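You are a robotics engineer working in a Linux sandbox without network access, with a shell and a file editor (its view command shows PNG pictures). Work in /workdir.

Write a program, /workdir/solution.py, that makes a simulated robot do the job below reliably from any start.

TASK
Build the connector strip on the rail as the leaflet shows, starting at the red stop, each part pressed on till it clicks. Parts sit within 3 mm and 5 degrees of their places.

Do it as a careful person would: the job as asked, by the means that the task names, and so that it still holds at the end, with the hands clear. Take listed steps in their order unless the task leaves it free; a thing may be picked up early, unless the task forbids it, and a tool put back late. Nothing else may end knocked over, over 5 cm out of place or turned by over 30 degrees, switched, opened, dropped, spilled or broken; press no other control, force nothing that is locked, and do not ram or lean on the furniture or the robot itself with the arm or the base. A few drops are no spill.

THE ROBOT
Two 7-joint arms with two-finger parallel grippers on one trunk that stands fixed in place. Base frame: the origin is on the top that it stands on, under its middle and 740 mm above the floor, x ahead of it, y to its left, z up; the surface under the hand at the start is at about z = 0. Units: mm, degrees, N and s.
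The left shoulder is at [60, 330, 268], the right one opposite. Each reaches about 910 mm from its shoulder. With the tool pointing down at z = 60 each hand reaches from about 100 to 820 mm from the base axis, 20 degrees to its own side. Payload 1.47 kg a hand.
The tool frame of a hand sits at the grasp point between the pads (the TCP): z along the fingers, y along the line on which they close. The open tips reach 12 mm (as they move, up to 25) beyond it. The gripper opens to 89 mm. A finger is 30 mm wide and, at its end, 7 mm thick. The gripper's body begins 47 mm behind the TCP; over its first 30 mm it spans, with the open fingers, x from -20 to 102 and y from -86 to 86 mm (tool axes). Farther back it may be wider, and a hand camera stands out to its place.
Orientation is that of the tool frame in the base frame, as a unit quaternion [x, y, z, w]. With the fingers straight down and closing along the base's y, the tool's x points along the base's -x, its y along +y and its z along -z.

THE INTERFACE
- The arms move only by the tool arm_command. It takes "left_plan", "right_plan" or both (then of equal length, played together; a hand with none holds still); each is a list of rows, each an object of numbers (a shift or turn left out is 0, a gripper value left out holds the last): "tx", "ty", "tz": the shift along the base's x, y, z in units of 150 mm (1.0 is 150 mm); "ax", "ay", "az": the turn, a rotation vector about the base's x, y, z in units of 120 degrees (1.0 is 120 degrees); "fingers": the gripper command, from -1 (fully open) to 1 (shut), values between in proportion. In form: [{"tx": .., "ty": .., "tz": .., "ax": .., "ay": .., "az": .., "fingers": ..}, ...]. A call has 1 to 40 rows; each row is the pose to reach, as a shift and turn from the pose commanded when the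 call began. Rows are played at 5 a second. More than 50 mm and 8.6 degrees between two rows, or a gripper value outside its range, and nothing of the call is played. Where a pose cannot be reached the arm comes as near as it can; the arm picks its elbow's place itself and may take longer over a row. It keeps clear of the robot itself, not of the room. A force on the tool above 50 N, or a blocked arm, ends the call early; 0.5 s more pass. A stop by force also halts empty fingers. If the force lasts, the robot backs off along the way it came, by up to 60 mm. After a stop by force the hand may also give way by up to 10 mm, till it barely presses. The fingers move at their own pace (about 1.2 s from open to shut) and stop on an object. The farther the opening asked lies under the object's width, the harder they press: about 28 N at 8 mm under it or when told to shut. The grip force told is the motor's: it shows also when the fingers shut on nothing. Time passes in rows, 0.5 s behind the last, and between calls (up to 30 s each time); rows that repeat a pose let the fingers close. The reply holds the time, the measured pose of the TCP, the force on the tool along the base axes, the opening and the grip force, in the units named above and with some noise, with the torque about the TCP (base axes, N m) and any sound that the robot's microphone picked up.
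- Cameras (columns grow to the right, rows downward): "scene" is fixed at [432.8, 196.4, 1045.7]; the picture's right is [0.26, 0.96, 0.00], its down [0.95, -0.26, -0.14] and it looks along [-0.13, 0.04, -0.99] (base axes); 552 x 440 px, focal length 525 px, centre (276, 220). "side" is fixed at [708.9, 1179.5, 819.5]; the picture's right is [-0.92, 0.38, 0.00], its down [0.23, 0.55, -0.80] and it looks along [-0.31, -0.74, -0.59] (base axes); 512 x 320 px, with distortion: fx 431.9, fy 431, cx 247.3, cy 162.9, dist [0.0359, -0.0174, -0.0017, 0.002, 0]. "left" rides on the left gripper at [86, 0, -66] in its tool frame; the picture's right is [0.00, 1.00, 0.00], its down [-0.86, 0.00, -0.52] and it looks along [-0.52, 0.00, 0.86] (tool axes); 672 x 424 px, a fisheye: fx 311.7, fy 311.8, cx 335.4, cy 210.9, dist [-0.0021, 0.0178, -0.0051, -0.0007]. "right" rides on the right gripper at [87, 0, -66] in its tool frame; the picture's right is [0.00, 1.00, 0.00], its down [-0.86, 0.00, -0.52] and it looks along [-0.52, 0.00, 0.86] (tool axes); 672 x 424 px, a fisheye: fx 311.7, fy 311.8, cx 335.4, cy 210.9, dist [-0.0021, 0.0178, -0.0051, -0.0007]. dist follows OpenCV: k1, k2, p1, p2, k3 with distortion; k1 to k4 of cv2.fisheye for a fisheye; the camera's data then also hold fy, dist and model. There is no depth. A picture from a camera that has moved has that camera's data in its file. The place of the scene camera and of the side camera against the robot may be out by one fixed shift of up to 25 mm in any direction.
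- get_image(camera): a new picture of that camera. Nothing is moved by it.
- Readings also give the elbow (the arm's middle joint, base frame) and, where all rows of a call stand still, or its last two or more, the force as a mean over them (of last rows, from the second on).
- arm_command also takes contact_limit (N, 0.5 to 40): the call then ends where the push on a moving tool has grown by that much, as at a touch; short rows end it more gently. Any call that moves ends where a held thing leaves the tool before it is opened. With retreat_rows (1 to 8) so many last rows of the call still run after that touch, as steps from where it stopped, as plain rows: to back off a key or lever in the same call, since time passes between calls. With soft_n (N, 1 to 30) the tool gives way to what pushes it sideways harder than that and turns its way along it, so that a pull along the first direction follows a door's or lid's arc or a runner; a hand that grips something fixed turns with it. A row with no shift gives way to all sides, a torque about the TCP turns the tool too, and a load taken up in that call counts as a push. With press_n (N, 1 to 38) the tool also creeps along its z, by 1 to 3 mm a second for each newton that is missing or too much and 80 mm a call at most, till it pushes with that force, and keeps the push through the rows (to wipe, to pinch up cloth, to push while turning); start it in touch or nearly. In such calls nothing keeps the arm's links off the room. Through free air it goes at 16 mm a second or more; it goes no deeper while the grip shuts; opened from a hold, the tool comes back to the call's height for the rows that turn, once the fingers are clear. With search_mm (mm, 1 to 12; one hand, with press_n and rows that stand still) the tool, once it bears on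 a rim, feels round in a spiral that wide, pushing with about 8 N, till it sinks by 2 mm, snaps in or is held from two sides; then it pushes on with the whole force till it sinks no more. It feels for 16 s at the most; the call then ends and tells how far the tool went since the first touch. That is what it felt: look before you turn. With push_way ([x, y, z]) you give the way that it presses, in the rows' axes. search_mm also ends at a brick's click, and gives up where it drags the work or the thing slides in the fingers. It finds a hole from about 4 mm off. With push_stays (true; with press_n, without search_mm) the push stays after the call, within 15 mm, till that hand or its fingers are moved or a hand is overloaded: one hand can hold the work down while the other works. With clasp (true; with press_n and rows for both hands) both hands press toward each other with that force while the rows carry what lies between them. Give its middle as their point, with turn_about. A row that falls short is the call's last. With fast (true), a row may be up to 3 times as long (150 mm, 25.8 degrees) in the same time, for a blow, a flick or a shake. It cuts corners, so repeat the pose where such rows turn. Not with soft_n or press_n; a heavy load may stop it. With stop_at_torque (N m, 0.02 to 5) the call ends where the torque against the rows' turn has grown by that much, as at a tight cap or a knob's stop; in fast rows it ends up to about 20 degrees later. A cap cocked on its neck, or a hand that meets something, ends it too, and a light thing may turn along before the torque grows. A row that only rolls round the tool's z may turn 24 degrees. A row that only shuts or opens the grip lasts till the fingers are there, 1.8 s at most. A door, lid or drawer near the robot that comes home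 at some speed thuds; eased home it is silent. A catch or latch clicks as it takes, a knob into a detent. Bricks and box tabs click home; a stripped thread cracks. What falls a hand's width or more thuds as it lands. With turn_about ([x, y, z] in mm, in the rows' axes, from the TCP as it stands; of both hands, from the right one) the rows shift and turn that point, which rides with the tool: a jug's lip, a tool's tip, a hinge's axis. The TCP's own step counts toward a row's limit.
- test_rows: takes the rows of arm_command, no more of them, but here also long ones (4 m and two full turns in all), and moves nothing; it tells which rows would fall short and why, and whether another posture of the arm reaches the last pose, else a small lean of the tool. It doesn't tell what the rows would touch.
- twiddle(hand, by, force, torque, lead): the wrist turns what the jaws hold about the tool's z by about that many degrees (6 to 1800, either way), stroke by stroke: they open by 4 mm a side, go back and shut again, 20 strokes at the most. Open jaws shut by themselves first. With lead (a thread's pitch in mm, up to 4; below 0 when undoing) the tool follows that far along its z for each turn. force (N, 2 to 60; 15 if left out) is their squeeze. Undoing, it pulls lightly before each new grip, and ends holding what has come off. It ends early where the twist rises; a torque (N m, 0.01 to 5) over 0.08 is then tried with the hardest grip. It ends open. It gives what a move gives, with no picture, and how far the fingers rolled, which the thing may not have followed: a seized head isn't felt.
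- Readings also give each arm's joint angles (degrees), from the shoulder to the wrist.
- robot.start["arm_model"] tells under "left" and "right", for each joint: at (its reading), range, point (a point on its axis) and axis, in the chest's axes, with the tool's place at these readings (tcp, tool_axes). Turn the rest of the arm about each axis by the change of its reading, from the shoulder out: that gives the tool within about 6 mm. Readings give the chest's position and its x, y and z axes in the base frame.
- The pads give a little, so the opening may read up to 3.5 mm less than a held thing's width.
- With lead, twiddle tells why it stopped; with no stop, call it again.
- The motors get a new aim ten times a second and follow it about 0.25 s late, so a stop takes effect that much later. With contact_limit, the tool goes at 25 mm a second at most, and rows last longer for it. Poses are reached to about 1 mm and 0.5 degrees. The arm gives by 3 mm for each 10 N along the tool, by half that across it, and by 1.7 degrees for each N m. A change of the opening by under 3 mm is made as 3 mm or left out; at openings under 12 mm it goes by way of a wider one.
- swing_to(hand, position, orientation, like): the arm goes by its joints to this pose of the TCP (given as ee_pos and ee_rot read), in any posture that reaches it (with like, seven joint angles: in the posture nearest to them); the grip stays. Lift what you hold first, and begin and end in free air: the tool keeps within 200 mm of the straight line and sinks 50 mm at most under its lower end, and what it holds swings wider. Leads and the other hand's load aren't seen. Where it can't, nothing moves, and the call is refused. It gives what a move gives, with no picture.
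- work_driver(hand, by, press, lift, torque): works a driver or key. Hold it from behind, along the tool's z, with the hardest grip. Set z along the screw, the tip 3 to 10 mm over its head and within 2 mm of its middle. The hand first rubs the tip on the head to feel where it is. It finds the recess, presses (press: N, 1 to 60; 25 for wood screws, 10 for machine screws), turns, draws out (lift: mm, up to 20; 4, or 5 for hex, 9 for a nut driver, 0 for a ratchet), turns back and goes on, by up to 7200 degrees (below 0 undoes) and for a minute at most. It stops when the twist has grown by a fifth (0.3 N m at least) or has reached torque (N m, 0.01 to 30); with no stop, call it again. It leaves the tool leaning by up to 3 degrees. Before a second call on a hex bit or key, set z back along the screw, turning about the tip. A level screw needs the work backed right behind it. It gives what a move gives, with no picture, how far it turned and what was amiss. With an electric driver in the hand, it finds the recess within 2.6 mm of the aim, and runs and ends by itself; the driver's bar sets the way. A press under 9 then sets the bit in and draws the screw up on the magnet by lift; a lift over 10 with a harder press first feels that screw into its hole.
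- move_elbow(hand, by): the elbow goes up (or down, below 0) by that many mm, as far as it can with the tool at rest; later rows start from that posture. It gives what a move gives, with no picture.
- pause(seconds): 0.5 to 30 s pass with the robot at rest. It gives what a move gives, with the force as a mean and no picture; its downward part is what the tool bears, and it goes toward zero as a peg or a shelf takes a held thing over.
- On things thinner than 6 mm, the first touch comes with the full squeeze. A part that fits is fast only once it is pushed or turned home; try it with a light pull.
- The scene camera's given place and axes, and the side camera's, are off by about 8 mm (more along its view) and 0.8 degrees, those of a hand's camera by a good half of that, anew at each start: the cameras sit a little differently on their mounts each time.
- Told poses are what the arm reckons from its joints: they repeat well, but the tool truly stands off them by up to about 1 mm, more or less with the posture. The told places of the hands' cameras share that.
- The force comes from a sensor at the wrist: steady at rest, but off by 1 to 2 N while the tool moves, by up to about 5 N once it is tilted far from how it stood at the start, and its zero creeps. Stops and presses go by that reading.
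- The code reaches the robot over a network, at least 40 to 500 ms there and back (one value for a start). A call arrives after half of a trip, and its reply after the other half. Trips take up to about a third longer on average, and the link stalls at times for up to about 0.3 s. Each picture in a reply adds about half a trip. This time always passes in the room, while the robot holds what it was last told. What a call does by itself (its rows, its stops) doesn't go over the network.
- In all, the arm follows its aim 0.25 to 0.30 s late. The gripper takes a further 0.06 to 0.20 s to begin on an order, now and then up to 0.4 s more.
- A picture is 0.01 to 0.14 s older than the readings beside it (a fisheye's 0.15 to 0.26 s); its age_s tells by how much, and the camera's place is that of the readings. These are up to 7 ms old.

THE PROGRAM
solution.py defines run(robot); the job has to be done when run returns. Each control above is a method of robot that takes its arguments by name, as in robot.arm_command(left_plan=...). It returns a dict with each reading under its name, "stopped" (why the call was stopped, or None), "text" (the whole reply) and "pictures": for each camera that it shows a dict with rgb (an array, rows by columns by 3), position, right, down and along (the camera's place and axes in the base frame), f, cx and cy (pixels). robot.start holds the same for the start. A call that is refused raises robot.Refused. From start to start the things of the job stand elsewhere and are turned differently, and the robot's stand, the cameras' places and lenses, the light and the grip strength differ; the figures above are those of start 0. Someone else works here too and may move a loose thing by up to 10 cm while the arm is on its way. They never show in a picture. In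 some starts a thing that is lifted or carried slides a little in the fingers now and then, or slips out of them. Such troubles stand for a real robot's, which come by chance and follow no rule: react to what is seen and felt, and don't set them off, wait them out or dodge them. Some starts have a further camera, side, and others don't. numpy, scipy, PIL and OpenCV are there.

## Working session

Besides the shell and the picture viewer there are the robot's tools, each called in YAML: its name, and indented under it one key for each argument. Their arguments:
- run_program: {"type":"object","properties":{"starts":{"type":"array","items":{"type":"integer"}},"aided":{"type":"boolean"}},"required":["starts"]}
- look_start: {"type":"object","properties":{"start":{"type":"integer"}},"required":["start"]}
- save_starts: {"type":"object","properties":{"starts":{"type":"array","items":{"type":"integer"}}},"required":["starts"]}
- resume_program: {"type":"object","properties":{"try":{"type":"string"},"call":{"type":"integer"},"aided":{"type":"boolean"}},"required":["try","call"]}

Start 0 reads:
time_s: 0.0
left_ee_pos: [354.1, 534.0, 326.6]
left_ee_rot: [0.0, 1.0, 0.0, 0.0]
left_wrist_force: [0.0, 0.0, 0.0]
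left_torque: [0.0, 0.0, 0.0]
left_opening: 88.8
left_gripper_force: 0.1
left_joint angles: [-46.8, -24.0, 9.7, 123.7, 4.0, 80.0, 141.3]
left_elbow: [16.9, 272.1, 556.9]
right_ee_pos: [389.1, 46.3, 312.3]
right_ee_rot: [0.001, 1.0, -0.001, -0.001]
right_wrist_force: [0.0, 0.0, 0.0]
right_torque: [0.0, 0.0, 0.0]
right_opening: 88.8
right_gripper_force: 0.1
right_joint angles: [44.7, 4.1, 4.3, 98.2, -0.3, 77.8, -130.9]
right_elbow: [108.9, -276.0, 557.0]
chest position: [0.1, 0.1, 268.1]
chest axes: [[1.0, 0.0, 0.0], [0.0, 1.0, 0.0], [0.0, 0.0, 1.0]]
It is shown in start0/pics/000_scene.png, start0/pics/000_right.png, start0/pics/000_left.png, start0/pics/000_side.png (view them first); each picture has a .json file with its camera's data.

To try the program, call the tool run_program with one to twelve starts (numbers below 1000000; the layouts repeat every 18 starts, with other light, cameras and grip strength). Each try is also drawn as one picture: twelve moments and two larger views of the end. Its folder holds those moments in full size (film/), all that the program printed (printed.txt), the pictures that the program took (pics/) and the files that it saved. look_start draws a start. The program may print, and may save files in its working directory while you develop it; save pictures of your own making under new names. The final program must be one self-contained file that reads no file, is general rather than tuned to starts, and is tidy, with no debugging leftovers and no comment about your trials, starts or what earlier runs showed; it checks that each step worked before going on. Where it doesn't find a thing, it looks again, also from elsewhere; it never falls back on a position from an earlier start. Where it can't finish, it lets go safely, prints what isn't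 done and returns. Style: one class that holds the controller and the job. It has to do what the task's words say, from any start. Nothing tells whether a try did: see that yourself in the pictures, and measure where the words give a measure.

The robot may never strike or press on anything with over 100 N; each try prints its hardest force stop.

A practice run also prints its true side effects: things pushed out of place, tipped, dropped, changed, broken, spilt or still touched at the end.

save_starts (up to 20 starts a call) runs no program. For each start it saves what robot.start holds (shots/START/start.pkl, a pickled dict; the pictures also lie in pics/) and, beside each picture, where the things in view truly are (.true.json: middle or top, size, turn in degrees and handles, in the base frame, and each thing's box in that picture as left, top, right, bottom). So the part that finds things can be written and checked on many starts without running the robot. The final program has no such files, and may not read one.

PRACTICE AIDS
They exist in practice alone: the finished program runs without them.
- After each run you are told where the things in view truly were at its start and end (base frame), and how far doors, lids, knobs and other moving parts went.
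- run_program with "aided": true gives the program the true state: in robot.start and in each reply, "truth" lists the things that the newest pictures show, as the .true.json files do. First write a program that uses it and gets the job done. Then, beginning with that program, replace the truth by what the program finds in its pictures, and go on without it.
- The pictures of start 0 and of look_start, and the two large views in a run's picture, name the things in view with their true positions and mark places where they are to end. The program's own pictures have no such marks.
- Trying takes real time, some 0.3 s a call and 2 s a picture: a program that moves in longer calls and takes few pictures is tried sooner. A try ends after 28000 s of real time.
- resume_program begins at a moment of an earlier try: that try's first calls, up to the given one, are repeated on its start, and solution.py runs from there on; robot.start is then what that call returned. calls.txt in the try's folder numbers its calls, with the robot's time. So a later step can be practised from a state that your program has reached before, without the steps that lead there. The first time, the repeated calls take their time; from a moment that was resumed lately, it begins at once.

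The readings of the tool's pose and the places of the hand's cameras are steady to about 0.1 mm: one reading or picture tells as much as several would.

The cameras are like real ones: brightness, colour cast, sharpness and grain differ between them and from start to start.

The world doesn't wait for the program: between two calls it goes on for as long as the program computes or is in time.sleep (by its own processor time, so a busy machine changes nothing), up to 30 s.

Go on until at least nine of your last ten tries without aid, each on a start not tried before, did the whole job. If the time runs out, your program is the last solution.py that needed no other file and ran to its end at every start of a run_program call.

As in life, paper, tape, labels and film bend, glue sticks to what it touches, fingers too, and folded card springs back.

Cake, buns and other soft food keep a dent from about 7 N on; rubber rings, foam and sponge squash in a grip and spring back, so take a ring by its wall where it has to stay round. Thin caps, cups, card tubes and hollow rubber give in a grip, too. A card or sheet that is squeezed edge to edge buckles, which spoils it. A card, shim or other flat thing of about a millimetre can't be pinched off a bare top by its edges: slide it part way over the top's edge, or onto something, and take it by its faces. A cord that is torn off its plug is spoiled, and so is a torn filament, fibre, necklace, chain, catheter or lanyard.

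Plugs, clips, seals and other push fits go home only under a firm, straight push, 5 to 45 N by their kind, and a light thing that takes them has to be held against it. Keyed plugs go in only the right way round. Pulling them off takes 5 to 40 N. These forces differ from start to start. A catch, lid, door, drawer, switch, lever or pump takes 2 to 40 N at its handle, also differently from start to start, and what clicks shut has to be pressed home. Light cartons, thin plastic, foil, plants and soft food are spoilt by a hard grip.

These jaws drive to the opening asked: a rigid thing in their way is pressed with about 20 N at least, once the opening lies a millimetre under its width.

```bash
cd /workdir; ls -laR . | head -100; nproc; free -g; python3 -c "import cv2, scipy, numpy; print(cv2.__version__, scipy.__version__, numpy.__version__)"
```

```text
.:
total 16
drwxr-xr-x  4 agent agent 4096 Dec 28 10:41 .
drwxr-xr-x 22 root  root  4096 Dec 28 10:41 ..
drwxr-xr-x  2 agent agent 4096 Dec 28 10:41 pics
drwxr-xr-x  3 agent agent 4096 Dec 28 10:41 start0

./pics:
total 8
drwxr-xr-x 2 agent agent 4096 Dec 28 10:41 .
drwxr-xr-x 4 agent agent 4096 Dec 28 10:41 ..

./start0:
total 12
drwxr-xr-x 3 agent agent 4096 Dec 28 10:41 .
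drwxr-xr-x 4 agent agent 4096 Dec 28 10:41 ..
drwxr-xr-x 2 agent agent 4096 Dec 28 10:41 pics

./start0/pics:
total 1400
drwxr-xr-x 2 agent agent   4096 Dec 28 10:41 .
drwxr-xr-x 3 agent agent   4096 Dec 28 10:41 ..
-rw-r--r-- 1 agent agent    272 Jan  1  1970 000_left.json
-rw-r--r-- 1 agent agent 410014 Jan  1  1970 000_left.png
-rw-r--r-- 1 agent agent    270 Jan  1  1970 000_right.json
-rw-r--r-- 1 agent agent 386907 Jan  1  1970 000_right.png
-rw-r--r-- 1 agent agent    195 Jan  1  1970 000_scene.json
-rw-r--r-- 1 agent agent 353227 Jan  1  1970 000_scene.png
-rw-r--r-- 1 agent agent    274 Jan  1  1970 000_side.json
-rw-r--r-- 1 agent agent 248968 Jan  1  1970 000_side.png
2
               total        used        free      shared  buff/cache   available
Mem:               3           0           3           0           0           3
Swap:              0           0           0
4.12.0 1.16.1 2.3.5
```

View /workdir/start0/pics/000_scene.png

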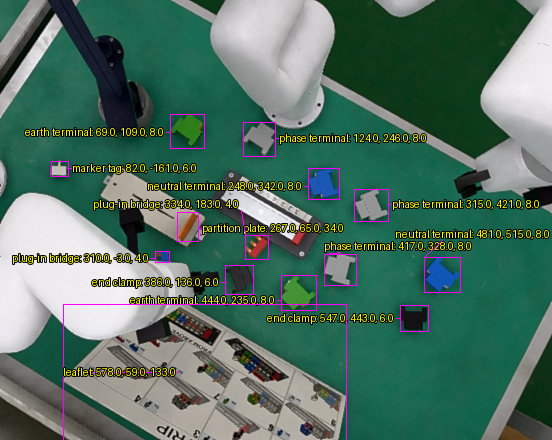

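View /workdir/start0/pics/000_right.png

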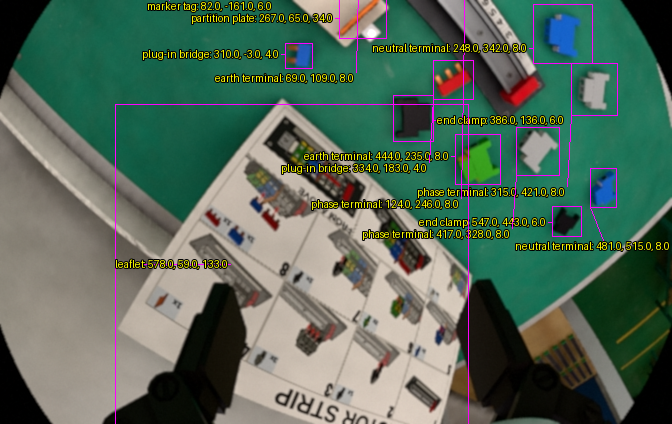

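View /workdir/start0/pics/000_left.png

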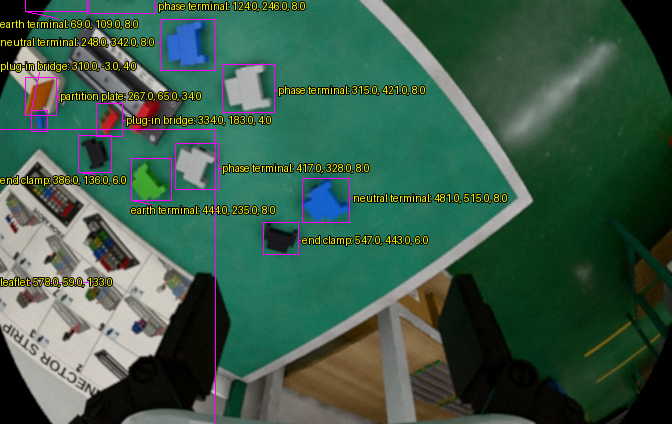

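View /workdir/start0/pics/000_side.png

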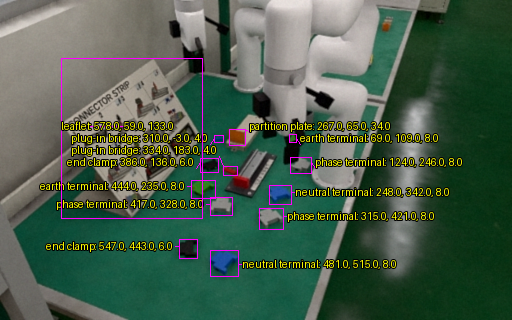

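save_starts:
  starts: [0,1,2,3,4,5,6,7,8,9,10,11,12,13,14,15,16,17]

```text
shots/0: start.pkl, pics/000_scene.true.json, pics/000_right.true.json, pics/000_left.true.json, pics/000_side.true.json
shots/1: start.pkl, pics/000_scene.true.json, pics/000_right.true.json, pics/000_left.true.json, pics/000_side.true.json
shots/2: start.pkl, pics/000_scene.true.json, pics/000_right.true.json, pics/000_left.true.json, pics/000_side.true.json
shots/3: start.pkl, pics/000_scene.true.json, pics/000_right.true.json, pics/000_left.true.json, pics/000_side.true.json
shots/4: start.pkl, pics/000_scene.true.json, pics/000_right.true.json, pics/000_left.true.json, pics/000_side.true.json
shots/5: start.pkl, pics/000_scene.true.json, pics/000_right.true.json, pics/000_left.true.json, pics/000_side.true.json
shots/6: start.pkl, pics/000_scene.true.json, pics/000_right.true.json, pics/000_left.true.json, pics/000_side.true.json
shots/7: start.pkl, pics/000_scene.true.json, pics/000_right.true.json, pics/000_left.true.json, pics/000_side.true.json
shots/8: start.pkl, pics/000_scene.true.json, pics/000_right.true.json, pics/000_left.true.json, pics/000_side.true.json
shots/9: start.pkl, pics/000_scene.true.json, pics/000_right.true.json, pics/000_left.true.json, pics/000_side.true.json
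shots/10: start.pkl, pics/000_scene.true.json, pics/000_right.true.json, pics/000_left.true.json, pics/000_side.true.json
shots/11: start.pkl, pics/000_scene.true.json, pics/000_right.true.json, pics/000_left.true.json, pics/000_side.true.json
shots/12: start.pkl, pics/000_scene.true.json, pics/000_right.true.json, pics/000_left.true.json, pics/000_side.true.json
shots/13: start.pkl, pics/000_scene.true.json, pics/000_right.true.json, pics/000_left.true.json, pics/000_side.true.json
shots/14: start.pkl, pics/000_scene.true.json, pics/000_right.true.json, pics/000_left.true.json, pics/000_side.true.json
shots/15: start.pkl, pics/000_scene.true.json, pics/000_right.true.json, pics/000_left.true.json, pics/000_side.true.json
shots/16: start.pkl, pics/000_scene.true.json, pics/000_right.true.json, pics/000_left.true.json, pics/000_side.true.json
shots/17: start.pkl, pics/000_scene.true.json, pics/000_right.true.json, pics/000_left.true.json, pics/000_side.true.json
```

```bash
cd /workdir; cat start0/pics/*.json; ls -R shots | head -40
```

```text
{"position": [267.0, 534.3, 391.8], "right": [0.0017, 1.0, -0.0004], "down": [0.8557, -0.0011, 0.5175], "along": [0.5175, -0.0012, -0.8557], "f": 311.7, "cx": 335.4, "cy": 210.9, "fy": 311.8, "dist": [-0.0021, 0.0178, -0.0051, -0.0007], "model": "fisheye", "age_s": 0.223}{"position": [303.7, 46.2, 377.2], "right": [0.0023, 1.0, -0.0019], "down": [0.8561, -0.001, 0.5167], "along": [0.5167, -0.0028, -0.8561], "f": 311.7, "cx": 335.4, "cy": 210.9, "fy": 311.8, "dist": [-0.0021, 0.0178, -0.0051, -0.0007], "model": "fisheye", "age_s": 0.227}{"position": [432.8, 196.4, 1045.7], "right": [0.2649, 0.9643, 0.0], "down": [0.9549, -0.2623, -0.1394], "along": [-0.1344, 0.0369, -0.9902], "f": 525.4, "cx": 276.0, "cy": 220.0, "age_s": 0.098}{"position":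 [708.9, 1179.5, 819.5], "right": [-0.9242, 0.3818, 0.0], "down": [0.2266, 0.5485, -0.8048], "along": [-0.3073, -0.7439, -0.5935], "f": 431.9, "cx": 247.3, "cy": 162.9, "fy": 431.0, "dist": [0.0359, -0.0174, -0.0017, 0.002, 0], "model": "radial", "age_s": 0.091}shots:
0
1
10
11
12
13
14
15
16
17
2
3
4
5
6
7
8
9

shots/0:
pics
start.pkl

shots/0/pics:
000_left.json
000_left.png
000_left.true.json
000_right.json
000_right.png
000_right.true.json
000_scene.json
000_scene.png
000_scene.true.json
000_side.json
000_side.png
000_side.true.json

shots/1:
pics
```

```bash
cd /workdir; cat shots/0/pics/000_scene.true.json; echo; python3 -c "
import pickle
s=pickle.load(open('shots/0/start.pkl','rb'))
for k,v in s.items():
    if k=='pictures':
        for c,p in v.items(): print(c,{a:(b if a!='rgb' else b.shape) for a,b in p.items()})
    else: print(k,v)
"
```

```text
{"time_s": 0.0, "things": [{"name": "end clamp", "centre": [547.0, 443.0, 6.0], "size": [12.0, 50.0, 45.0], "yaw": -18.0, "tilt": 90, "foot_top_z": [0.0, 12.0], "box": [400, 305, 428, 331]}, {"name": "phase terminal", "centre": [315.0, 421.0, 8.0], "size": [15.0, 54.0, 52.0], "yaw": -83.0, "tilt": 90, "foot_top_z": [0.0, 15.0], "box": [354, 189, 388, 221]}, {"name": "phase terminal", "centre": [124.0, 246.0, 8.0], "size": [15.0, 54.0, 52.0], "yaw": 131.0, "tilt": 90, "foot_top_z": [0.0, 15.0], "box": [243, 122, 275, 156]}, {"name": "phase terminal", "centre": [417.0, 328.0, 8.0], "size": [15.0, 54.0, 52.0], "yaw": -120.0, "tilt": 90, "foot_top_z": [0.0, 15.0], "box": [324, 254, 356, 285]}, {"name": "partition plate", "centre": [267.0, 65.0, 34.0], "size": [4.0, 56.0, 61.0], "yaw": -135.0, "tilt": 0, "foot_top_z": [3.0, 64.0], "box": [177, 212, 198, 241]}, {"name": "neutral terminal", "centre": [248.0, 342.0, 8.0],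 "size": [15.0, 54.0, 52.0], "yaw": -89.0, "tilt": 90, "foot_top_z": [0.0, 15.0], "box": [308, 168, 339, 199]}, {"name": "neutral terminal", "centre": [481.0, 515.0, 8.0], "size": [15.0, 54.0, 52.0], "yaw": -56.0, "tilt": 90, "foot_top_z": [0.0, 15.0], "box": [424, 257, 460, 292]}, {"name": "earth terminal", "centre": [444.0, 235.0, 8.0], "size": [15.0, 54.0, 52.0], "yaw": -60.0, "tilt": 90, "foot_top_z": [0.0, 15.0], "box": [281, 275, 316, 310]}, {"name": "earth terminal", "centre": [69.0, 109.0, 8.0], "size": [15.0, 54.0, 52.0], "yaw": 131.0, "tilt": 90, "foot_top_z": [0.0, 15.0], "box": [170, 114, 204, 148]}, {"name": "end clamp", "centre": [386.0, 136.0, 6.0], "size": [12.0, 50.0, 45.0], "yaw": 95.0, "tilt": 90, "foot_top_z": [0.0, 12.0], "box": [225, 265, 253, 294]}, {"name": "plug-in bridge", "centre": [334.0, 183.0, 4.0], "size": [43.0, 8.0, 27.0], "yaw": 126.0, "tilt": 90, "foot_top_z": [0.0, 8.0], "box": [245, 235, 268, 259]}, {"name": "plug-in bridge", "centre": [310.0, -3.0, 4.0], "size": [27.0, 8.0, 27.0], "yaw": 170.0, "tilt": 90, "foot_top_z": [0.0, 8.0], "box": [155, 251, 169, 262]}, {"name": "marker tag", "centre": [82.0, -161.0, 6.0], "size": [11.0, 30.0, 30.0], "yaw": 165.0, "tilt": 90, "foot_top_z": [0.0, 11.0], "box": [51, 161, 68, 176]}, {"name": "leaflet", "centre": [578.0, 59.0, 133.0], "size": [420.0, 193.0, 265.0], "yaw": -134.0, "tilt": 0, "foot_top_z": [0.0, 265.0], "box": [63, 304, 346, 440]}]}
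stopped None
text time_s: 0.0
left_ee_pos: [354.1, 534.0, 326.6]
left_ee_rot: [0.0, 1.0, 0.0, 0.0]
left_wrist_force: [0.0, 0.0, 0.0]
left_torque: [0.0, 0.0, 0.0]
left_opening: 88.8
left_gripper_force: 0.1
left_joint angles: [-46.8, -24.0, 9.7, 123.7, 4.0, 80.0, 141.3]
left_elbow: [16.9, 272.1, 556.9]
right_ee_pos: [389.1, 46.3, 312.3]
right_ee_rot: [0.001, 1.0, -0.001, -0.001]
right_wrist_force: [0.0, 0.0, 0.0]
right_torque: [0.0, 0.0, 0.0]
right_opening: 88.8
right_gripper_force: 0.1
right_joint angles: [44.7, 4.1, 4.3, 98.2, -0.3, 77.8, -130.9]
right_elbow: [108.9, -276.0, 557.0]
chest position: [0.1, 0.1, 268.1]
chest axes: [[1.0, 0.0, 0.0], [0.0, 1.0, 0.0], [0.0, 0.0, 1.0]]
time_s 0.0
left_ee_pos [354.1, 534.0, 326.6]
left_ee_rot [0.0, 1.0, 0.0, 0.0]
left_wrist_force [0.0, 0.0, 0.0]
left_torque [0.0, 0.0, 0.0]
left_opening 88.8
left_gripper_force 0.1
left_joint angles [-46.8, -24.0, 9.7, 123.7, 4.0, 80.0, 141.3]
left_elbow [16.9, 272.1, 556.9]
right_ee_pos [389.1, 46.3, 312.3]
right_ee_rot [0.001, 1.0, -0.001, -0.001]
right_wrist_force [0.0, 0.0, 0.0]
right_torque [0.0, 0.0, 0.0]
right_opening 88.8
right_gripper_force 0.1
right_joint angles [44.7, 4.1, 4.3, 98.2, -0.3, 77.8, -130.9]
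right_elbow [108.9, -276.0, 557.0]
chest position [0.1, 0.1, 268.1]
chest axes [[1.0, 0.0, 0.0], [0.0, 1.0, 0.0], [0.0, 0.0, 1.0]]
scene {'position': array([ 432.8,  196.4, 1045.7]), 'right': array([0.2649, 0.9643, 0.    ]), 'down': array([ 0.9549, -0.2623, -0.1394]), 'along': array([-0.1344,  0.0369, -0.9902]), 'f': 525.4, 'cx': 276.0, 'cy': 220.0, 'age_s': 0.098, 'rgb': (440, 552, 3)}
right {'position': array([303.7,  46.2, 377.2]), 'right': array([ 0.0023,  1.    , -0.0019]), 'down': array([ 0.8561, -0.001 ,  0.5167]), 'along': array([ 0.5167, -0.0028, -0.8561]), 'f': 311.7, 'cx': 335.4, 'cy': 210.9, 'fy': 311.8, 'dist': array([-0.0021,  0.0178, -0.0051, -0.0007]), 'model': 'fisheye', 'age_s': 0.227, 'rgb': (424, 672, 3)}
left {'position': array([267. , 534.3, 391.8]), 'right': array([ 1.7e-03,  1.0e+00, -4.0e-04]), 'down': array([ 0.8557, -0.0011,  0.5175]), 'along': array([ 0.5175, -0.0012, -0.8557]), 'f': 311.7, 'cx': 335.4, 'cy': 210.9, 'fy': 311.8, 'dist': array([-0.0021,  0.0178, -0.0051, -0.0007]), 'model': 'fisheye', 'age_s': 0.223, 'rgb': (424, 672, 3)}
side {'position': array([ 708.9, 1179.5,  819.5]), 'right': array([-0.9242,  0.3818,  0.    ]), 'down': array([ 0.2266,  0.5485, -0.8048]), 'along': array([-0.3073, -0.7439, -0.5935]), 'f': 431.9, 'cx': 247.3, 'cy': 162.9, 'fy': 431.0, 'dist': array([ 0.0359, -0.0174, -0.0017,  0.002 ,  0.    ]), 'model': 'radial', 'age_s': 0.091, 'rgb': (320, 512, 3)}
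arm_model {'left': {'at': [-46.81, -23.96, 9.67, 123.69, 3.98, 79.99, 141.32], 'range': [[-175.0, 175.0], [-116.0, 118.0], [-175.0, 175.0], [-3.0, 181.0], [-175.0, 175.0], [-95.0, 178.0], [-175.0, 175.0]], 'point': [[60.0, 330.0, 0.0], [60.0, 330.0, 0.0], [-21.4, 243.2, 267.8], [17.4, 271.7, 288.8], [294.6, 486.6, 305.4], [294.6, 486.6, 305.4], [353.9, 534.0, 208.4]], 'axis': [[0.0, 0.0, -1.0], [-0.7291, 0.6844, 0.0], [0.2779, 0.2961, -0.9138], [-0.6138, 0.7865, 0.0682], [-0.769, -0.6151, 0.1739], [-0.6247, 0.7809, -0.0001], [0.0, 0.0001, 1.0]], 'slides': [False, False, False, False, False, False, False], 'tcp': [353.9, 534.0, 58.6], 'tool_axes': [[-1.0, 0.0005, 0.0], [0.0005, 1.0, -0.0001], [0.0, -0.0001, -1.0]]}, 'right': {'at': [44.72, 4.09, 4.3, 98.24, -0.33, 77.8, -130.86], 'range': [[-175.0, 175.0], [-116.0, 118.0], [-175.0, 175.0], [-3.0, 181.0], [-175.0, 175.0], [-95.0, 178.0], [-175.0, 175.0]], 'point': [[60.0, -330.0, 0.0], [60.0, -330.0, 0.0], [74.8, -315.3, 292.3], [109.2, -275.8, 288.6], [339.5, -10.7, 291.2], [339.5, -10.7, 291.2], [389.2, 46.6, 194.0]], 'axis': [[0.0, 0.0, 1.0], [-0.7037, 0.7105, 0.0], [0.0506, 0.0501, 0.9975], [-0.7549, 0.6559, 0.0053], [0.6399, 0.7382, -0.2134], [-0.7557, 0.655, -0.0002], [-0.0012, -0.0017, -1.0]], 'slides': [False, False, False, False, False, False, False], 'tcp': [389.0, 46.3, 44.2], 'tool_axes': [[-1.0, 0.0009, 0.0012], [0.0009, 1.0, -0.0017], [-0.0012, -0.0017, -1.0]]}}
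```

```bash
cd /workdir; mkdir -p tmp; python3 -c "
import cv2,numpy as np
for g in range(3):
    ims=[cv2.imread(f'shots/{i}/pics/000_scene.png') for i in range(g*6,g*6+6)]
    print([i.shape for i in ims])
    ims=[cv2.resize(i,(552,440)) for i in ims]
    cv2.imwrite(f'tmp/sc{g}.png',np.vstack([np.hstack(ims[:3]),np.hstack(ims[3:])]))
"
```

```text
[(440, 552, 3), (440, 552, 3), (440, 552, 3), (440, 552, 3), (440, 552, 3), (440, 552, 3)]
[(440, 552, 3), (440, 552, 3), (440, 552, 3), (440, 552, 3), (440, 552, 3), (440, 552, 3)]
[(440, 552, 3), (440, 552, 3), (440, 552, 3), (440, 552, 3), (440, 552, 3), (440, 552, 3)]
```

View /workdir/tmp/sc0.png

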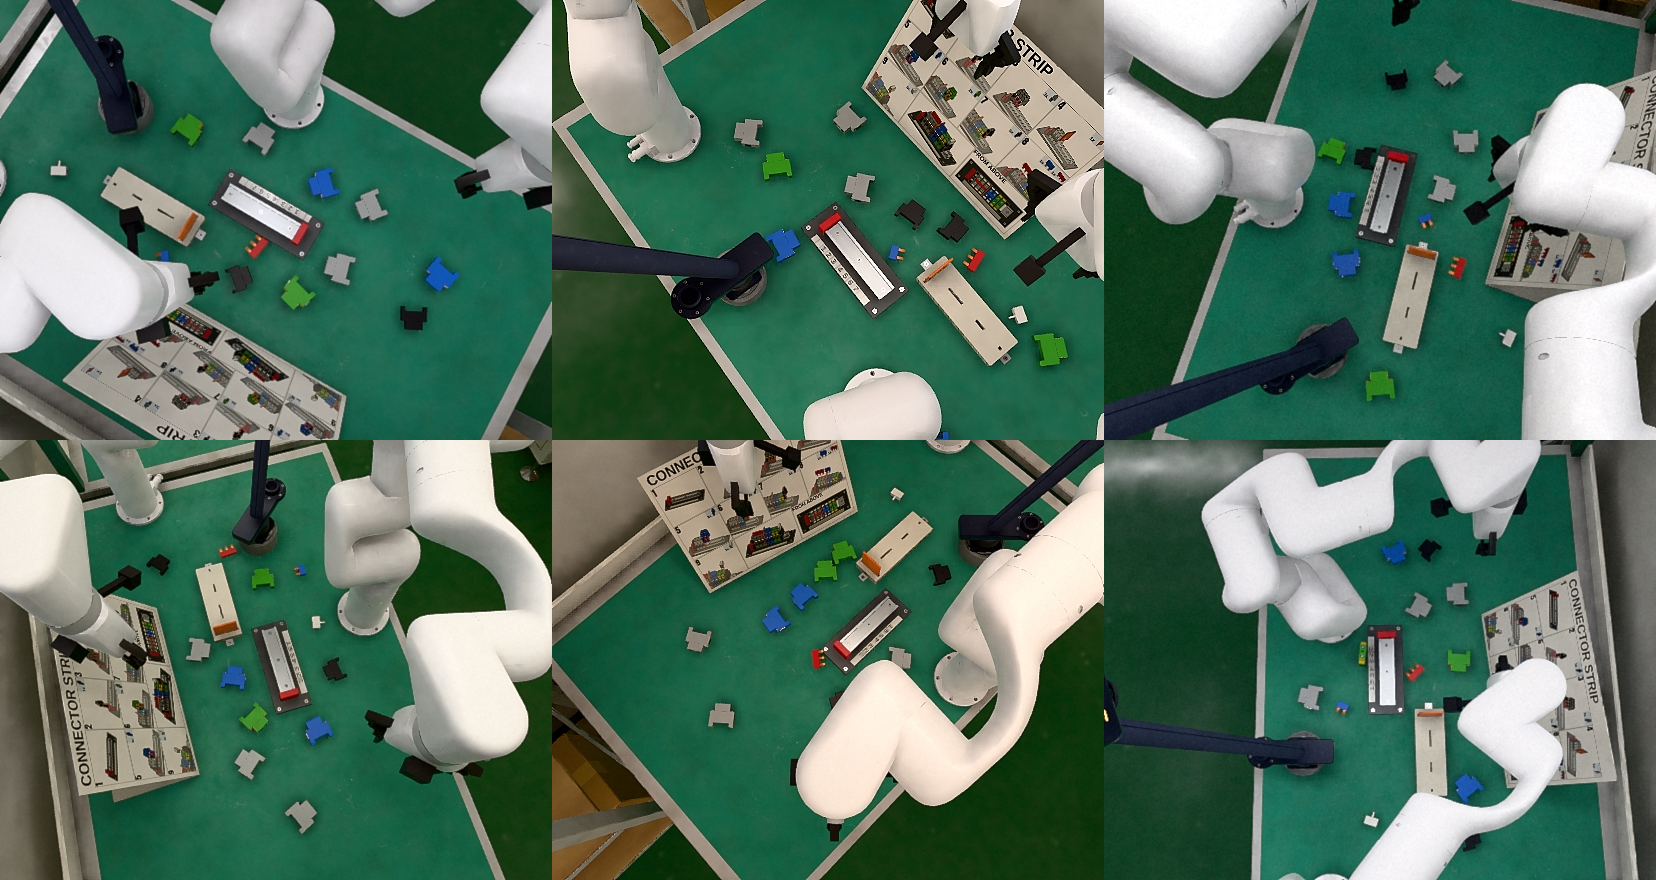

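View /workdir/tmp/sc1.png

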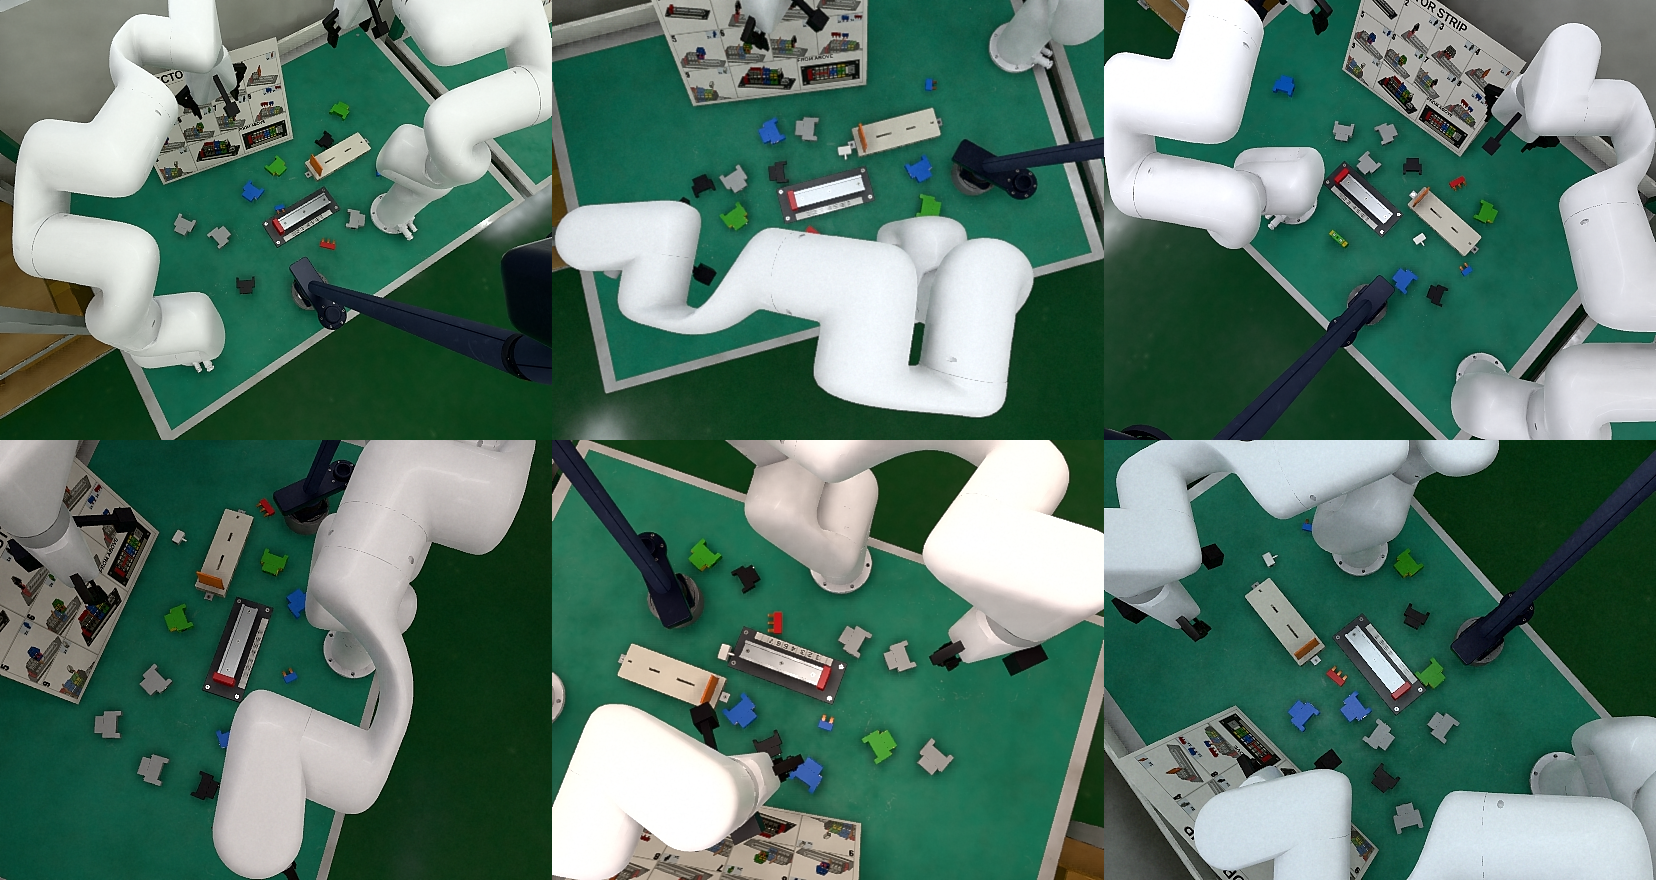

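View /workdir/tmp/sc2.png

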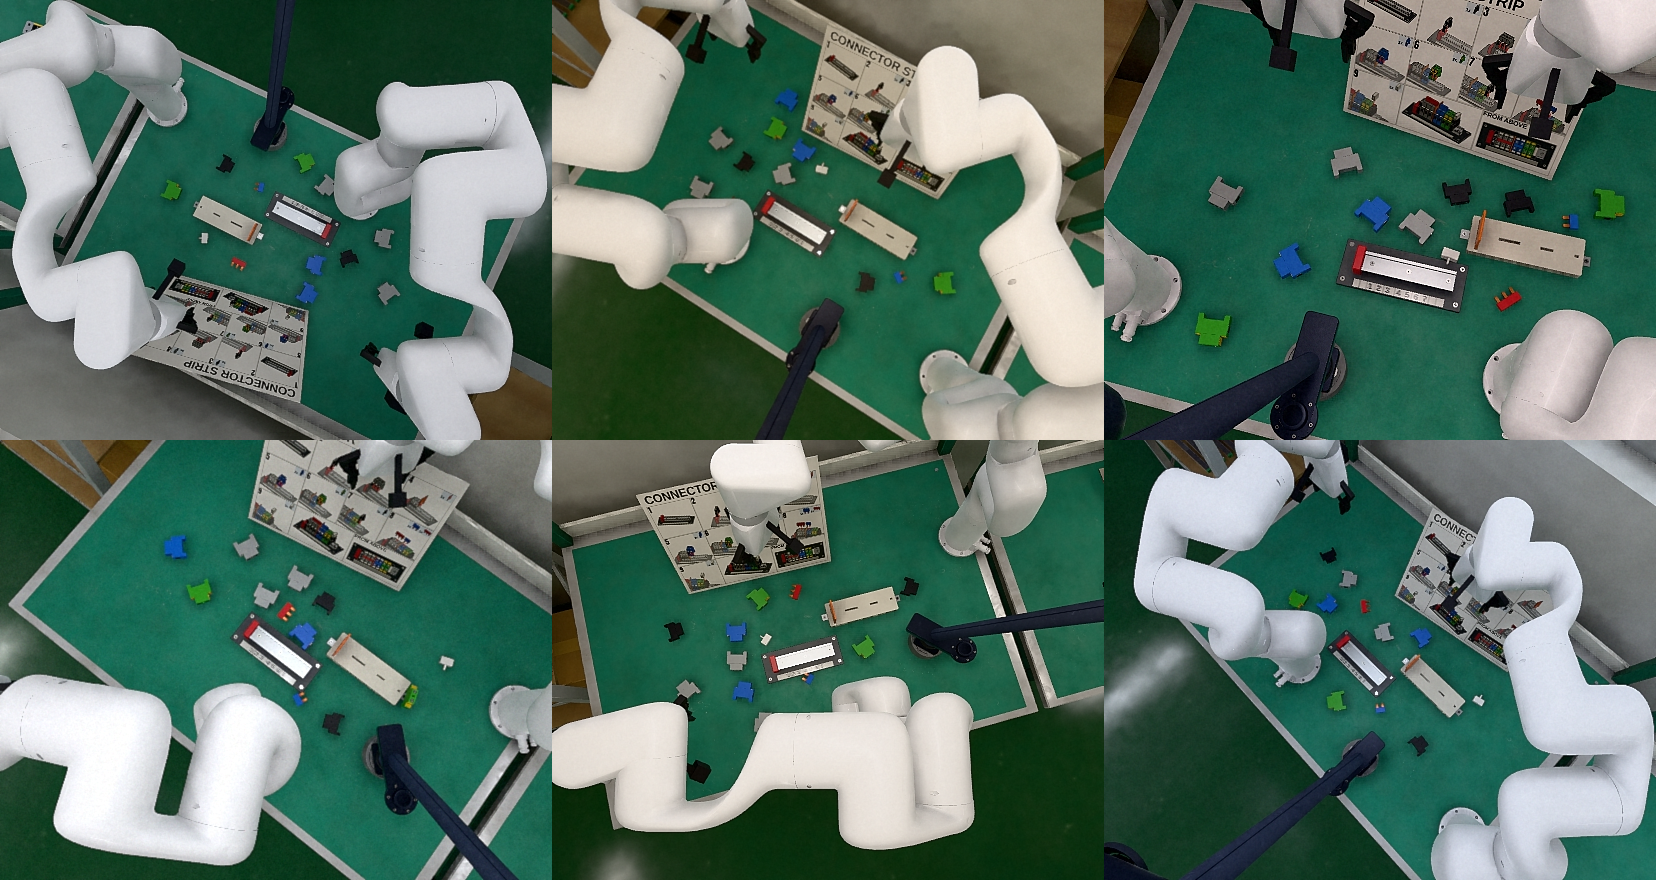

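```bash
cd /workdir; cat > tmp/tr.py <<'E'
import json,glob,pickle,sys
def truth(i):
    T={}
    for f in glob.glob(f'/workdir/shots/{i}/pics/*.true.json'):
        for t in json.load(open(f))['things']:
            T[(t['name'],tuple(t['centre']))]=t
    return list(T.values())
if __name__=='__main__':
  for i in range(18):
    s=pickle.load(open(f'shots/{i}/start.pkl','rb'))
    print('==',i,list(s['pictures']),s['left_ee_pos'],s['right_ee_pos'],s['chest position'],s['arm_model']['left']['point'][0])
    for t in sorted(truth(i),key=lambda t:t['name']):
        print('  ',t['name'],[int(x) for x in t['centre']],[int(x) for x in t['size']],t['yaw'],t['tilt'],{k:v for k,v in t.items() if k not in('name','centre','size','yaw','tilt','box','foot_top_z')} or '')
E
python3 tmp/tr.py | head -150
```

```text
== 0 ['scene', 'right', 'left', 'side'] [354.1, 534.0, 326.6] [389.1, 46.3, 312.3] [0.1, 0.1, 268.1] [60.0, 330.0, 0.0]
   earth terminal [444, 235, 8] [15, 54, 52] -60.0 90 
   earth terminal [69, 109, 8] [15, 54, 52] 131.0 90 
   end clamp [547, 443, 6] [12, 50, 45] -18.0 90 
   end clamp [386, 136, 6] [12, 50, 45] 95.0 90 
   leaflet [578, 59, 133] [420, 193, 265] -134.0 0 
   marker tag [82, -161, 6] [11, 30, 30] 165.0 90 
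   neutral terminal [248, 342, 8] [15, 54, 52] -89.0 90 
   neutral terminal [481, 515, 8] [15, 54, 52] -56.0 90 
   partition plate [267, 65, 34] [4, 56, 61] -135.0 0 
   phase terminal [315, 421, 8] [15, 54, 52] -83.0 90 
   phase terminal [124, 246, 8] [15, 54, 52] 131.0 90 
   phase terminal [417, 328, 8] [15, 54, 52] -120.0 90 
   plug-in bridge [334, 183, 4] [43, 8, 27] 126.0 90 
   plug-in bridge [310, -3, 4] [27, 8, 27] 170.0 90 
== 1 ['scene', 'right', 'left', 'side'] [462.6, 8.9, 314.7] [361.6, -288.8, 325.9] [0.3, -0.0, 268.0] [60.0, 330.0, 0.0]
   earth terminal [187, 138, 8] [15, 54, 52] 61.0 90 
   earth terminal [366, -446, 8] [15, 54, 52] -31.0 90 
   end clamp [380, -171, 6] [12, 50, 45] -80.0 90 
   end clamp [335, -99, 6] [12, 50, 45] 13.0 90 
   leaflet [532, -34, 133] [420, 193, 265] -88.0 0 
   marker tag [360, -365, 6] [11, 30, 30] 158.0 90 
   neutral terminal [92, -445, 8] [15, 54, 52] -119.0 90 
   neutral terminal [105, 3, 8] [15, 54, 52] -10.0 90 
   partition plate [293, -215, 34] [4, 56, 61] -90.0 0 
   phase terminal [362, 132, 8] [15, 54, 52] -177.0 90 
   phase terminal [288, 4, 8] [15, 54, 52] 129.0 90 
   phase terminal [185, 231, 8] [15, 54, 52] 136.0 90 
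   plug-in bridge [369, -238, 4] [43, 8, 27] 17.0 90 
   plug-in bridge [263, -142, 4] [27, 8, 27] -142.0 90 
== 2 ['scene', 'right', 'left', 'side'] [379.7, 413.6, 349.5] [390.5, 30.6, 283.3] [-0.0, -0.1, 268.2] [60.0, 330.0, 0.0]
   earth terminal [225, 364, 8] [15, 54, 52] 38.0 90 
   earth terminal [64, -112, 8] [15, 54, 52] 65.0 90 
   end clamp [439, 447, 6] [12, 50, 45] -110.0 90 
   end clamp [277, 315, 6] [12, 50, 45] -171.0 90 
   leaflet [575, 8, 133] [420, 193, 265] -140.0 0 
   marker tag [329, -161, 6] [11, 30, 30] 122.0 90 
   neutral terminal [126, 130, 8] [15, 54, 52] -113.0 90 
   neutral terminal [179, 247, 8] [15, 54, 52] 141.0 90 
   partition plate [267, 65, 34] [4, 56, 61] -135.0 0 
   phase terminal [544, 398, 8] [15, 54, 52] -165.0 90 
   phase terminal [384, 164, 8] [15, 54, 52] -47.0 90 
   phase terminal [490, 235, 8] [15, 54, 52] -119.0 90 
   plug-in bridge [321, 7, 4] [43, 8, 27] 38.0 90 
   plug-in bridge [318, 124, 4] [27, 8, 27] 170.0 90 
== 3 ['scene', 'right', 'left', 'side'] [382.1, 499.5, 314.6] [462.9, 10.1, 325.9] [-0.0, -0.2, 268.1] [60.0, 330.0, 0.0]
   earth terminal [417, 228, 8] [15, 54, 52] 74.0 90 
   earth terminal [99, 70, 8] [15, 54, 52] -145.0 90 
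   end clamp [228, 334, 6] [12, 50, 45] -40.0 90 
   end clamp [186, -185, 6] [12, 50, 45] 175.0 90 
   leaflet [507, -38, 133] [420, 193, 265] -134.0 0 
   marker tag [138, 247, 6] [11, 30, 30] 121.0 90 
   neutral terminal [372, 363, 8] [15, 54, 52] -125.0 90 
   neutral terminal [357, 137, 8] [15, 54, 52] -159.0 90 
   partition plate [267, 65, 34] [4, 56, 61] -135.0 0 
   phase terminal [508, 263, 8] [15, 54, 52] -94.0 90 
   phase terminal [338, 29, 8] [15, 54, 52] 113.0 90 
   phase terminal [548, 417, 8] [15, 54, 52] 159.0 90 
   plug-in bridge [70, -51, 4] [43, 8, 27] 140.0 90 
   plug-in bridge [33, 141, 4] [27, 8, 27] -135.0 90 
== 4 ['scene', 'right', 'left', 'side'] [351.7, 535.4, 328.0] [520.2, 28.0, 276.0] [-0.0, 0.0, 268.1] [60.0, 330.0, 0.0]
   earth terminal [333, 21, 8] [15, 54, 52] -71.0 90 
   earth terminal [375, 71, 8] [15, 54, 52] -86.0 90 
   end clamp [336, 390, 6] [12, 50, 45] 15.0 90 
   end clamp [97, 73, 6] [12, 50, 45] -167.0 90 
   leaflet [525, -64, 133] [420, 193, 265] -148.0 0 
   marker tag [200, -139, 6] [11, 30, 30] 55.0 90 
   neutral terminal [491, 198, 8] [15, 54, 52] 36.0 90 
   neutral terminal [428, 134, 8] [15, 54, 52] -46.0 90 
   partition plate [267, 65, 34] [4, 56, 61] -135.0 0 
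   phase terminal [669, 248, 8] [15, 54, 52] 78.0 90 
   phase terminal [202, 289, 8] [15, 54, 52] 173.0 90 
   phase terminal [600, 421, 8] [15, 54, 52] -93.0 90 
   plug-in bridge [387, 288, 7] [43, 8, 27] 98.0 105 
== 5 ['scene', 'right', 'left', 'side'] [378.9, 408.3, 342.0] [387.6, 56.3, 337.9] [-0.0, 0.1, 267.9] [60.0, 330.0, 0.0]
   earth terminal [369, 215, 8] [15, 54, 52] -95.0 90 
   earth terminal [138, 234, 26] [15, 54, 52] 174.0 0 
   end clamp [308, 506, 6] [12, 50, 45] 139.0 90 
   end clamp [376, -195, 6] [12, 50, 45] 15.0 90 
   leaflet [545, 132, 133] [420, 193, 265] -85.0 0 
   marker tag [154, -149, 6] [11, 30, 30] 71.0 90 
   neutral terminal [375, -82, 8] [15, 54, 52] 128.0 90 
   neutral terminal [222, 496, 8] [15, 54, 52] -68.0 90 
   partition plate [293, 85, 34] [4, 56, 61] -90.0 0 
   phase terminal [11, 134, 8] [15, 54, 52] 168.0 90 
   phase terminal [373, 385, 8] [15, 54, 52] -179.0 90 
   phase terminal [278, 354, 8] [15, 54, 52] -30.0 90 
   plug-in bridge [261, 192, 4] [43, 8, 27] 45.0 90 
   plug-in bridge [86, 106, 4] [27, 8, 27] 159.0 90 
== 6 ['scene', 'right', 'left', 'side'] [462.5, -14.4, 283.1] [460.8, -389.9, 295.4] [0.2, -0.0, 267.9] [60.0, 330.0, 0.0]
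   earth terminal [362, -122, 8] [15, 54, 52] -165.0 90 
   earth terminal [425, -404, 8] [15, 54, 52] -63.0 90 
   end clamp [105, 139, 6] [12, 50, 45] 152.0 90 
   end clamp [361, -301, 6] [12, 50, 45] -163.0 90 
   leaflet [550, -29, 133] [420, 193, 265] -100.0 0 
   marker tag [192, -470, 6] [11, 30, 30] 84.0 90 
   neutral terminal [185, -401, 8] [15, 54, 52] -32.0 90 
   neutral terminal [332, -16, 8] [15, 54, 52] 112.0 90 
   partition plate [293, -215, 34] [4, 56, 61] -90.0 0 
   phase terminal [100, -226, 8] [15, 54, 52] -132.0 90 
   phase terminal [262, 129, 8] [15, 54, 52] -80.0 90 
   phase terminal [345, 202, 8] [15, 54, 52] 123.0 90 
   plug-in bridge [83, -119, 4] [43, 8, 27] -135.0 90 
   plug-in bridge [242, -58, 8] [27, 8, 27] 74.0 109 
== 7 ['scene', 'right', 'left', 'side'] [441.1, 464.5, 258.9] [495.3, 24.9, 269.2] [0.2, 0.0, 267.8] [60.0, 330.0, 0.0]
   earth terminal [431, 370, 8] [15, 54, 52] 158.0 90 
   earth terminal [52, 123, 8] [15, 54, 52] -162.0 90 
   end clamp [539, 345, 6] [12, 50, 45] -36.0 90 
   end clamp [400, 228, 6] [12, 50, 45] 37.0 90 
   leaflet [553, -14, 133] [420, 193, 265] -142.0 0 
   marker tag [287, 108, 7] [11, 30, 30] 45.0 89 
   neutral terminal [114, 55, 8] [15, 54, 52] 149.0 90 
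   neutral terminal [464, 154, 8] [15, 54, 52] 55.0 90 
   partition plate [267, 65, 34] [4, 56, 61] -135.0 0 
   phase terminal [395, 104, 8] [15, 54, 52] 26.0 90 
   phase terminal [478, 295, 8] [15, 54, 52] 154.0 90 
   phase terminal [298, 389, 8] [15, 54, 52] 75.0 90 
   plug-in bridge [253, 316, 4] [43, 8, 27] -8.0 90 
   plug-in bridge [191, -144, 4] [27, 8, 27] 115.0 90 
== 8 ['scene', 'right', 'left', 'side'] [335.3, 472.2, 353.6] [462.4, 26.3, 275.5] [-0.1, 0.1, 267.9] [60.0, 330.0, 0.0]
   earth terminal [69, 168, 26] [15, 54, 52] 3.0 0 
   earth terminal [386, -67, 8] [15, 54, 52] -73.0 90 
   end clamp [349, 163, 6] [12, 50, 45] 42.0 90 
   end clamp [138, -113, 6] [12, 50, 45] 111.0 90 
   leaflet [539, 303, 133] [420, 193, 265] -86.0 0 
   marker tag [213, 10, 6] [11, 30, 30] -103.0 90 
   neutral terminal [109, -26, 8] [15, 54, 52] 94.0 90 
   neutral terminal [279, 587, 8] [15, 54, 52] 27.0 90 
   partition plate [293, 85, 34] [4, 56, 61] -90.0 0 
   phase terminal [371, 278, 8] [15, 54, 52] -23.0 90 
   phase terminal [292, 369, 8] [15, 54, 52] -148.0 90 
   phase terminal [270, 255, 8] [15, 54, 52] 176.0 90 
   plug-in bridge [398, 40, 4] [43, 8, 27] 162.0 90 
   plug-in bridge [238, -124, 4] [27, 8, 27] -11.0 90 
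== 9 ['scene', 'right', 'left', 'side'] [365.4, 526.2, 314.9] [455.1, 82.7, 304.2] [0.2, -0.1, 267.9] [60.0, 330.0, 0.0]
   earth terminal [366, 102, 8] [15, 54, 52] -5.0 90 
   earth terminal [123, 76, 8] [15, 54, 52] 43.0 90 
   end clamp [460, 447, 6] [12, 50, 45] 132.0 90 
   end clamp [5, 170, 6] [12, 50, 45] 170.0 90 
   leaflet [538, -37, 133] [420, 193, 265] -137.0 0 
   marker tag [282, -73, 6] [11, 30, 30] 126.0 90 
   neutral terminal [113, 185, 8] [15, 54, 52] -80.0 90 
   neutral terminal [372, 387, 8] [15, 54, 52] 82.0 90 
   partition plate [267, 65, 34] [4, 56, 61] -135.0 0 
   phase terminal [465, 205, 8] [15, 54, 52] 19.0 90 
   phase terminal [539, 367, 8] [15, 54, 52] -43.0 90 
   phase terminal [585, 245, 8] [15, 54, 52] -26.0 90 
   plug-in bridge [76, -57, 4] [43, 8, 27] -82.0 90 
   plug-in bridge [207, 319, 4] [27, 8, 27] -179.0 90 
== 10 ['scene', 'right', 'left', 'side'] [352.1, 387.0, 341.0] [390.4, 31.1, 300.1] [-0.1, 0.1, 268.3] [60.0, 330.0, 0.0]
```

look_start:
  start: 14

```text
time_s: 0.0
left_ee_pos: [384.8, 76.1, 345.2]
left_ee_rot: [0.0, 1.0, 0.0, 0.0]
left_wrist_force: [0.0, 0.0, 0.0]
left_torque: [0.0, 0.0, 0.0]
left_opening: 88.8
left_gripper_force: 0.1
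left_joint angles: [39.8, -12.9, -1.6, 111.3, -0.4, 81.6, -141.6]
left_elbow: [49.8, 339.9, 565.0]
right_ee_pos: [396.6, -238.6, 288.8]
right_ee_rot: [0.001, 1.0, 0.0, 0.0]
right_wrist_force: [0.0, 0.0, 0.0]
right_torque: [0.0, 0.0, 0.0]
right_opening: 88.8
right_gripper_force: 0.1
right_joint angles: [75.9, -40.3, -45.7, 129.6, -27.9, 82.0, -137.8]
right_elbow: [57.0, -496.0, 514.9]
chest position: [0.1, 0.2, 268.0]
chest axes: [[1.0, -0.0004, 0.0], [0.0004, 1.0, 0.0], [0.0, 0.0, 1.0]]
pictures: runs/002_start14/pics/000_scene.png, runs/002_start14/pics/000_right.png, runs/002_start14/pics/000_left.png, runs/002_start14/pics/000_side.png
```

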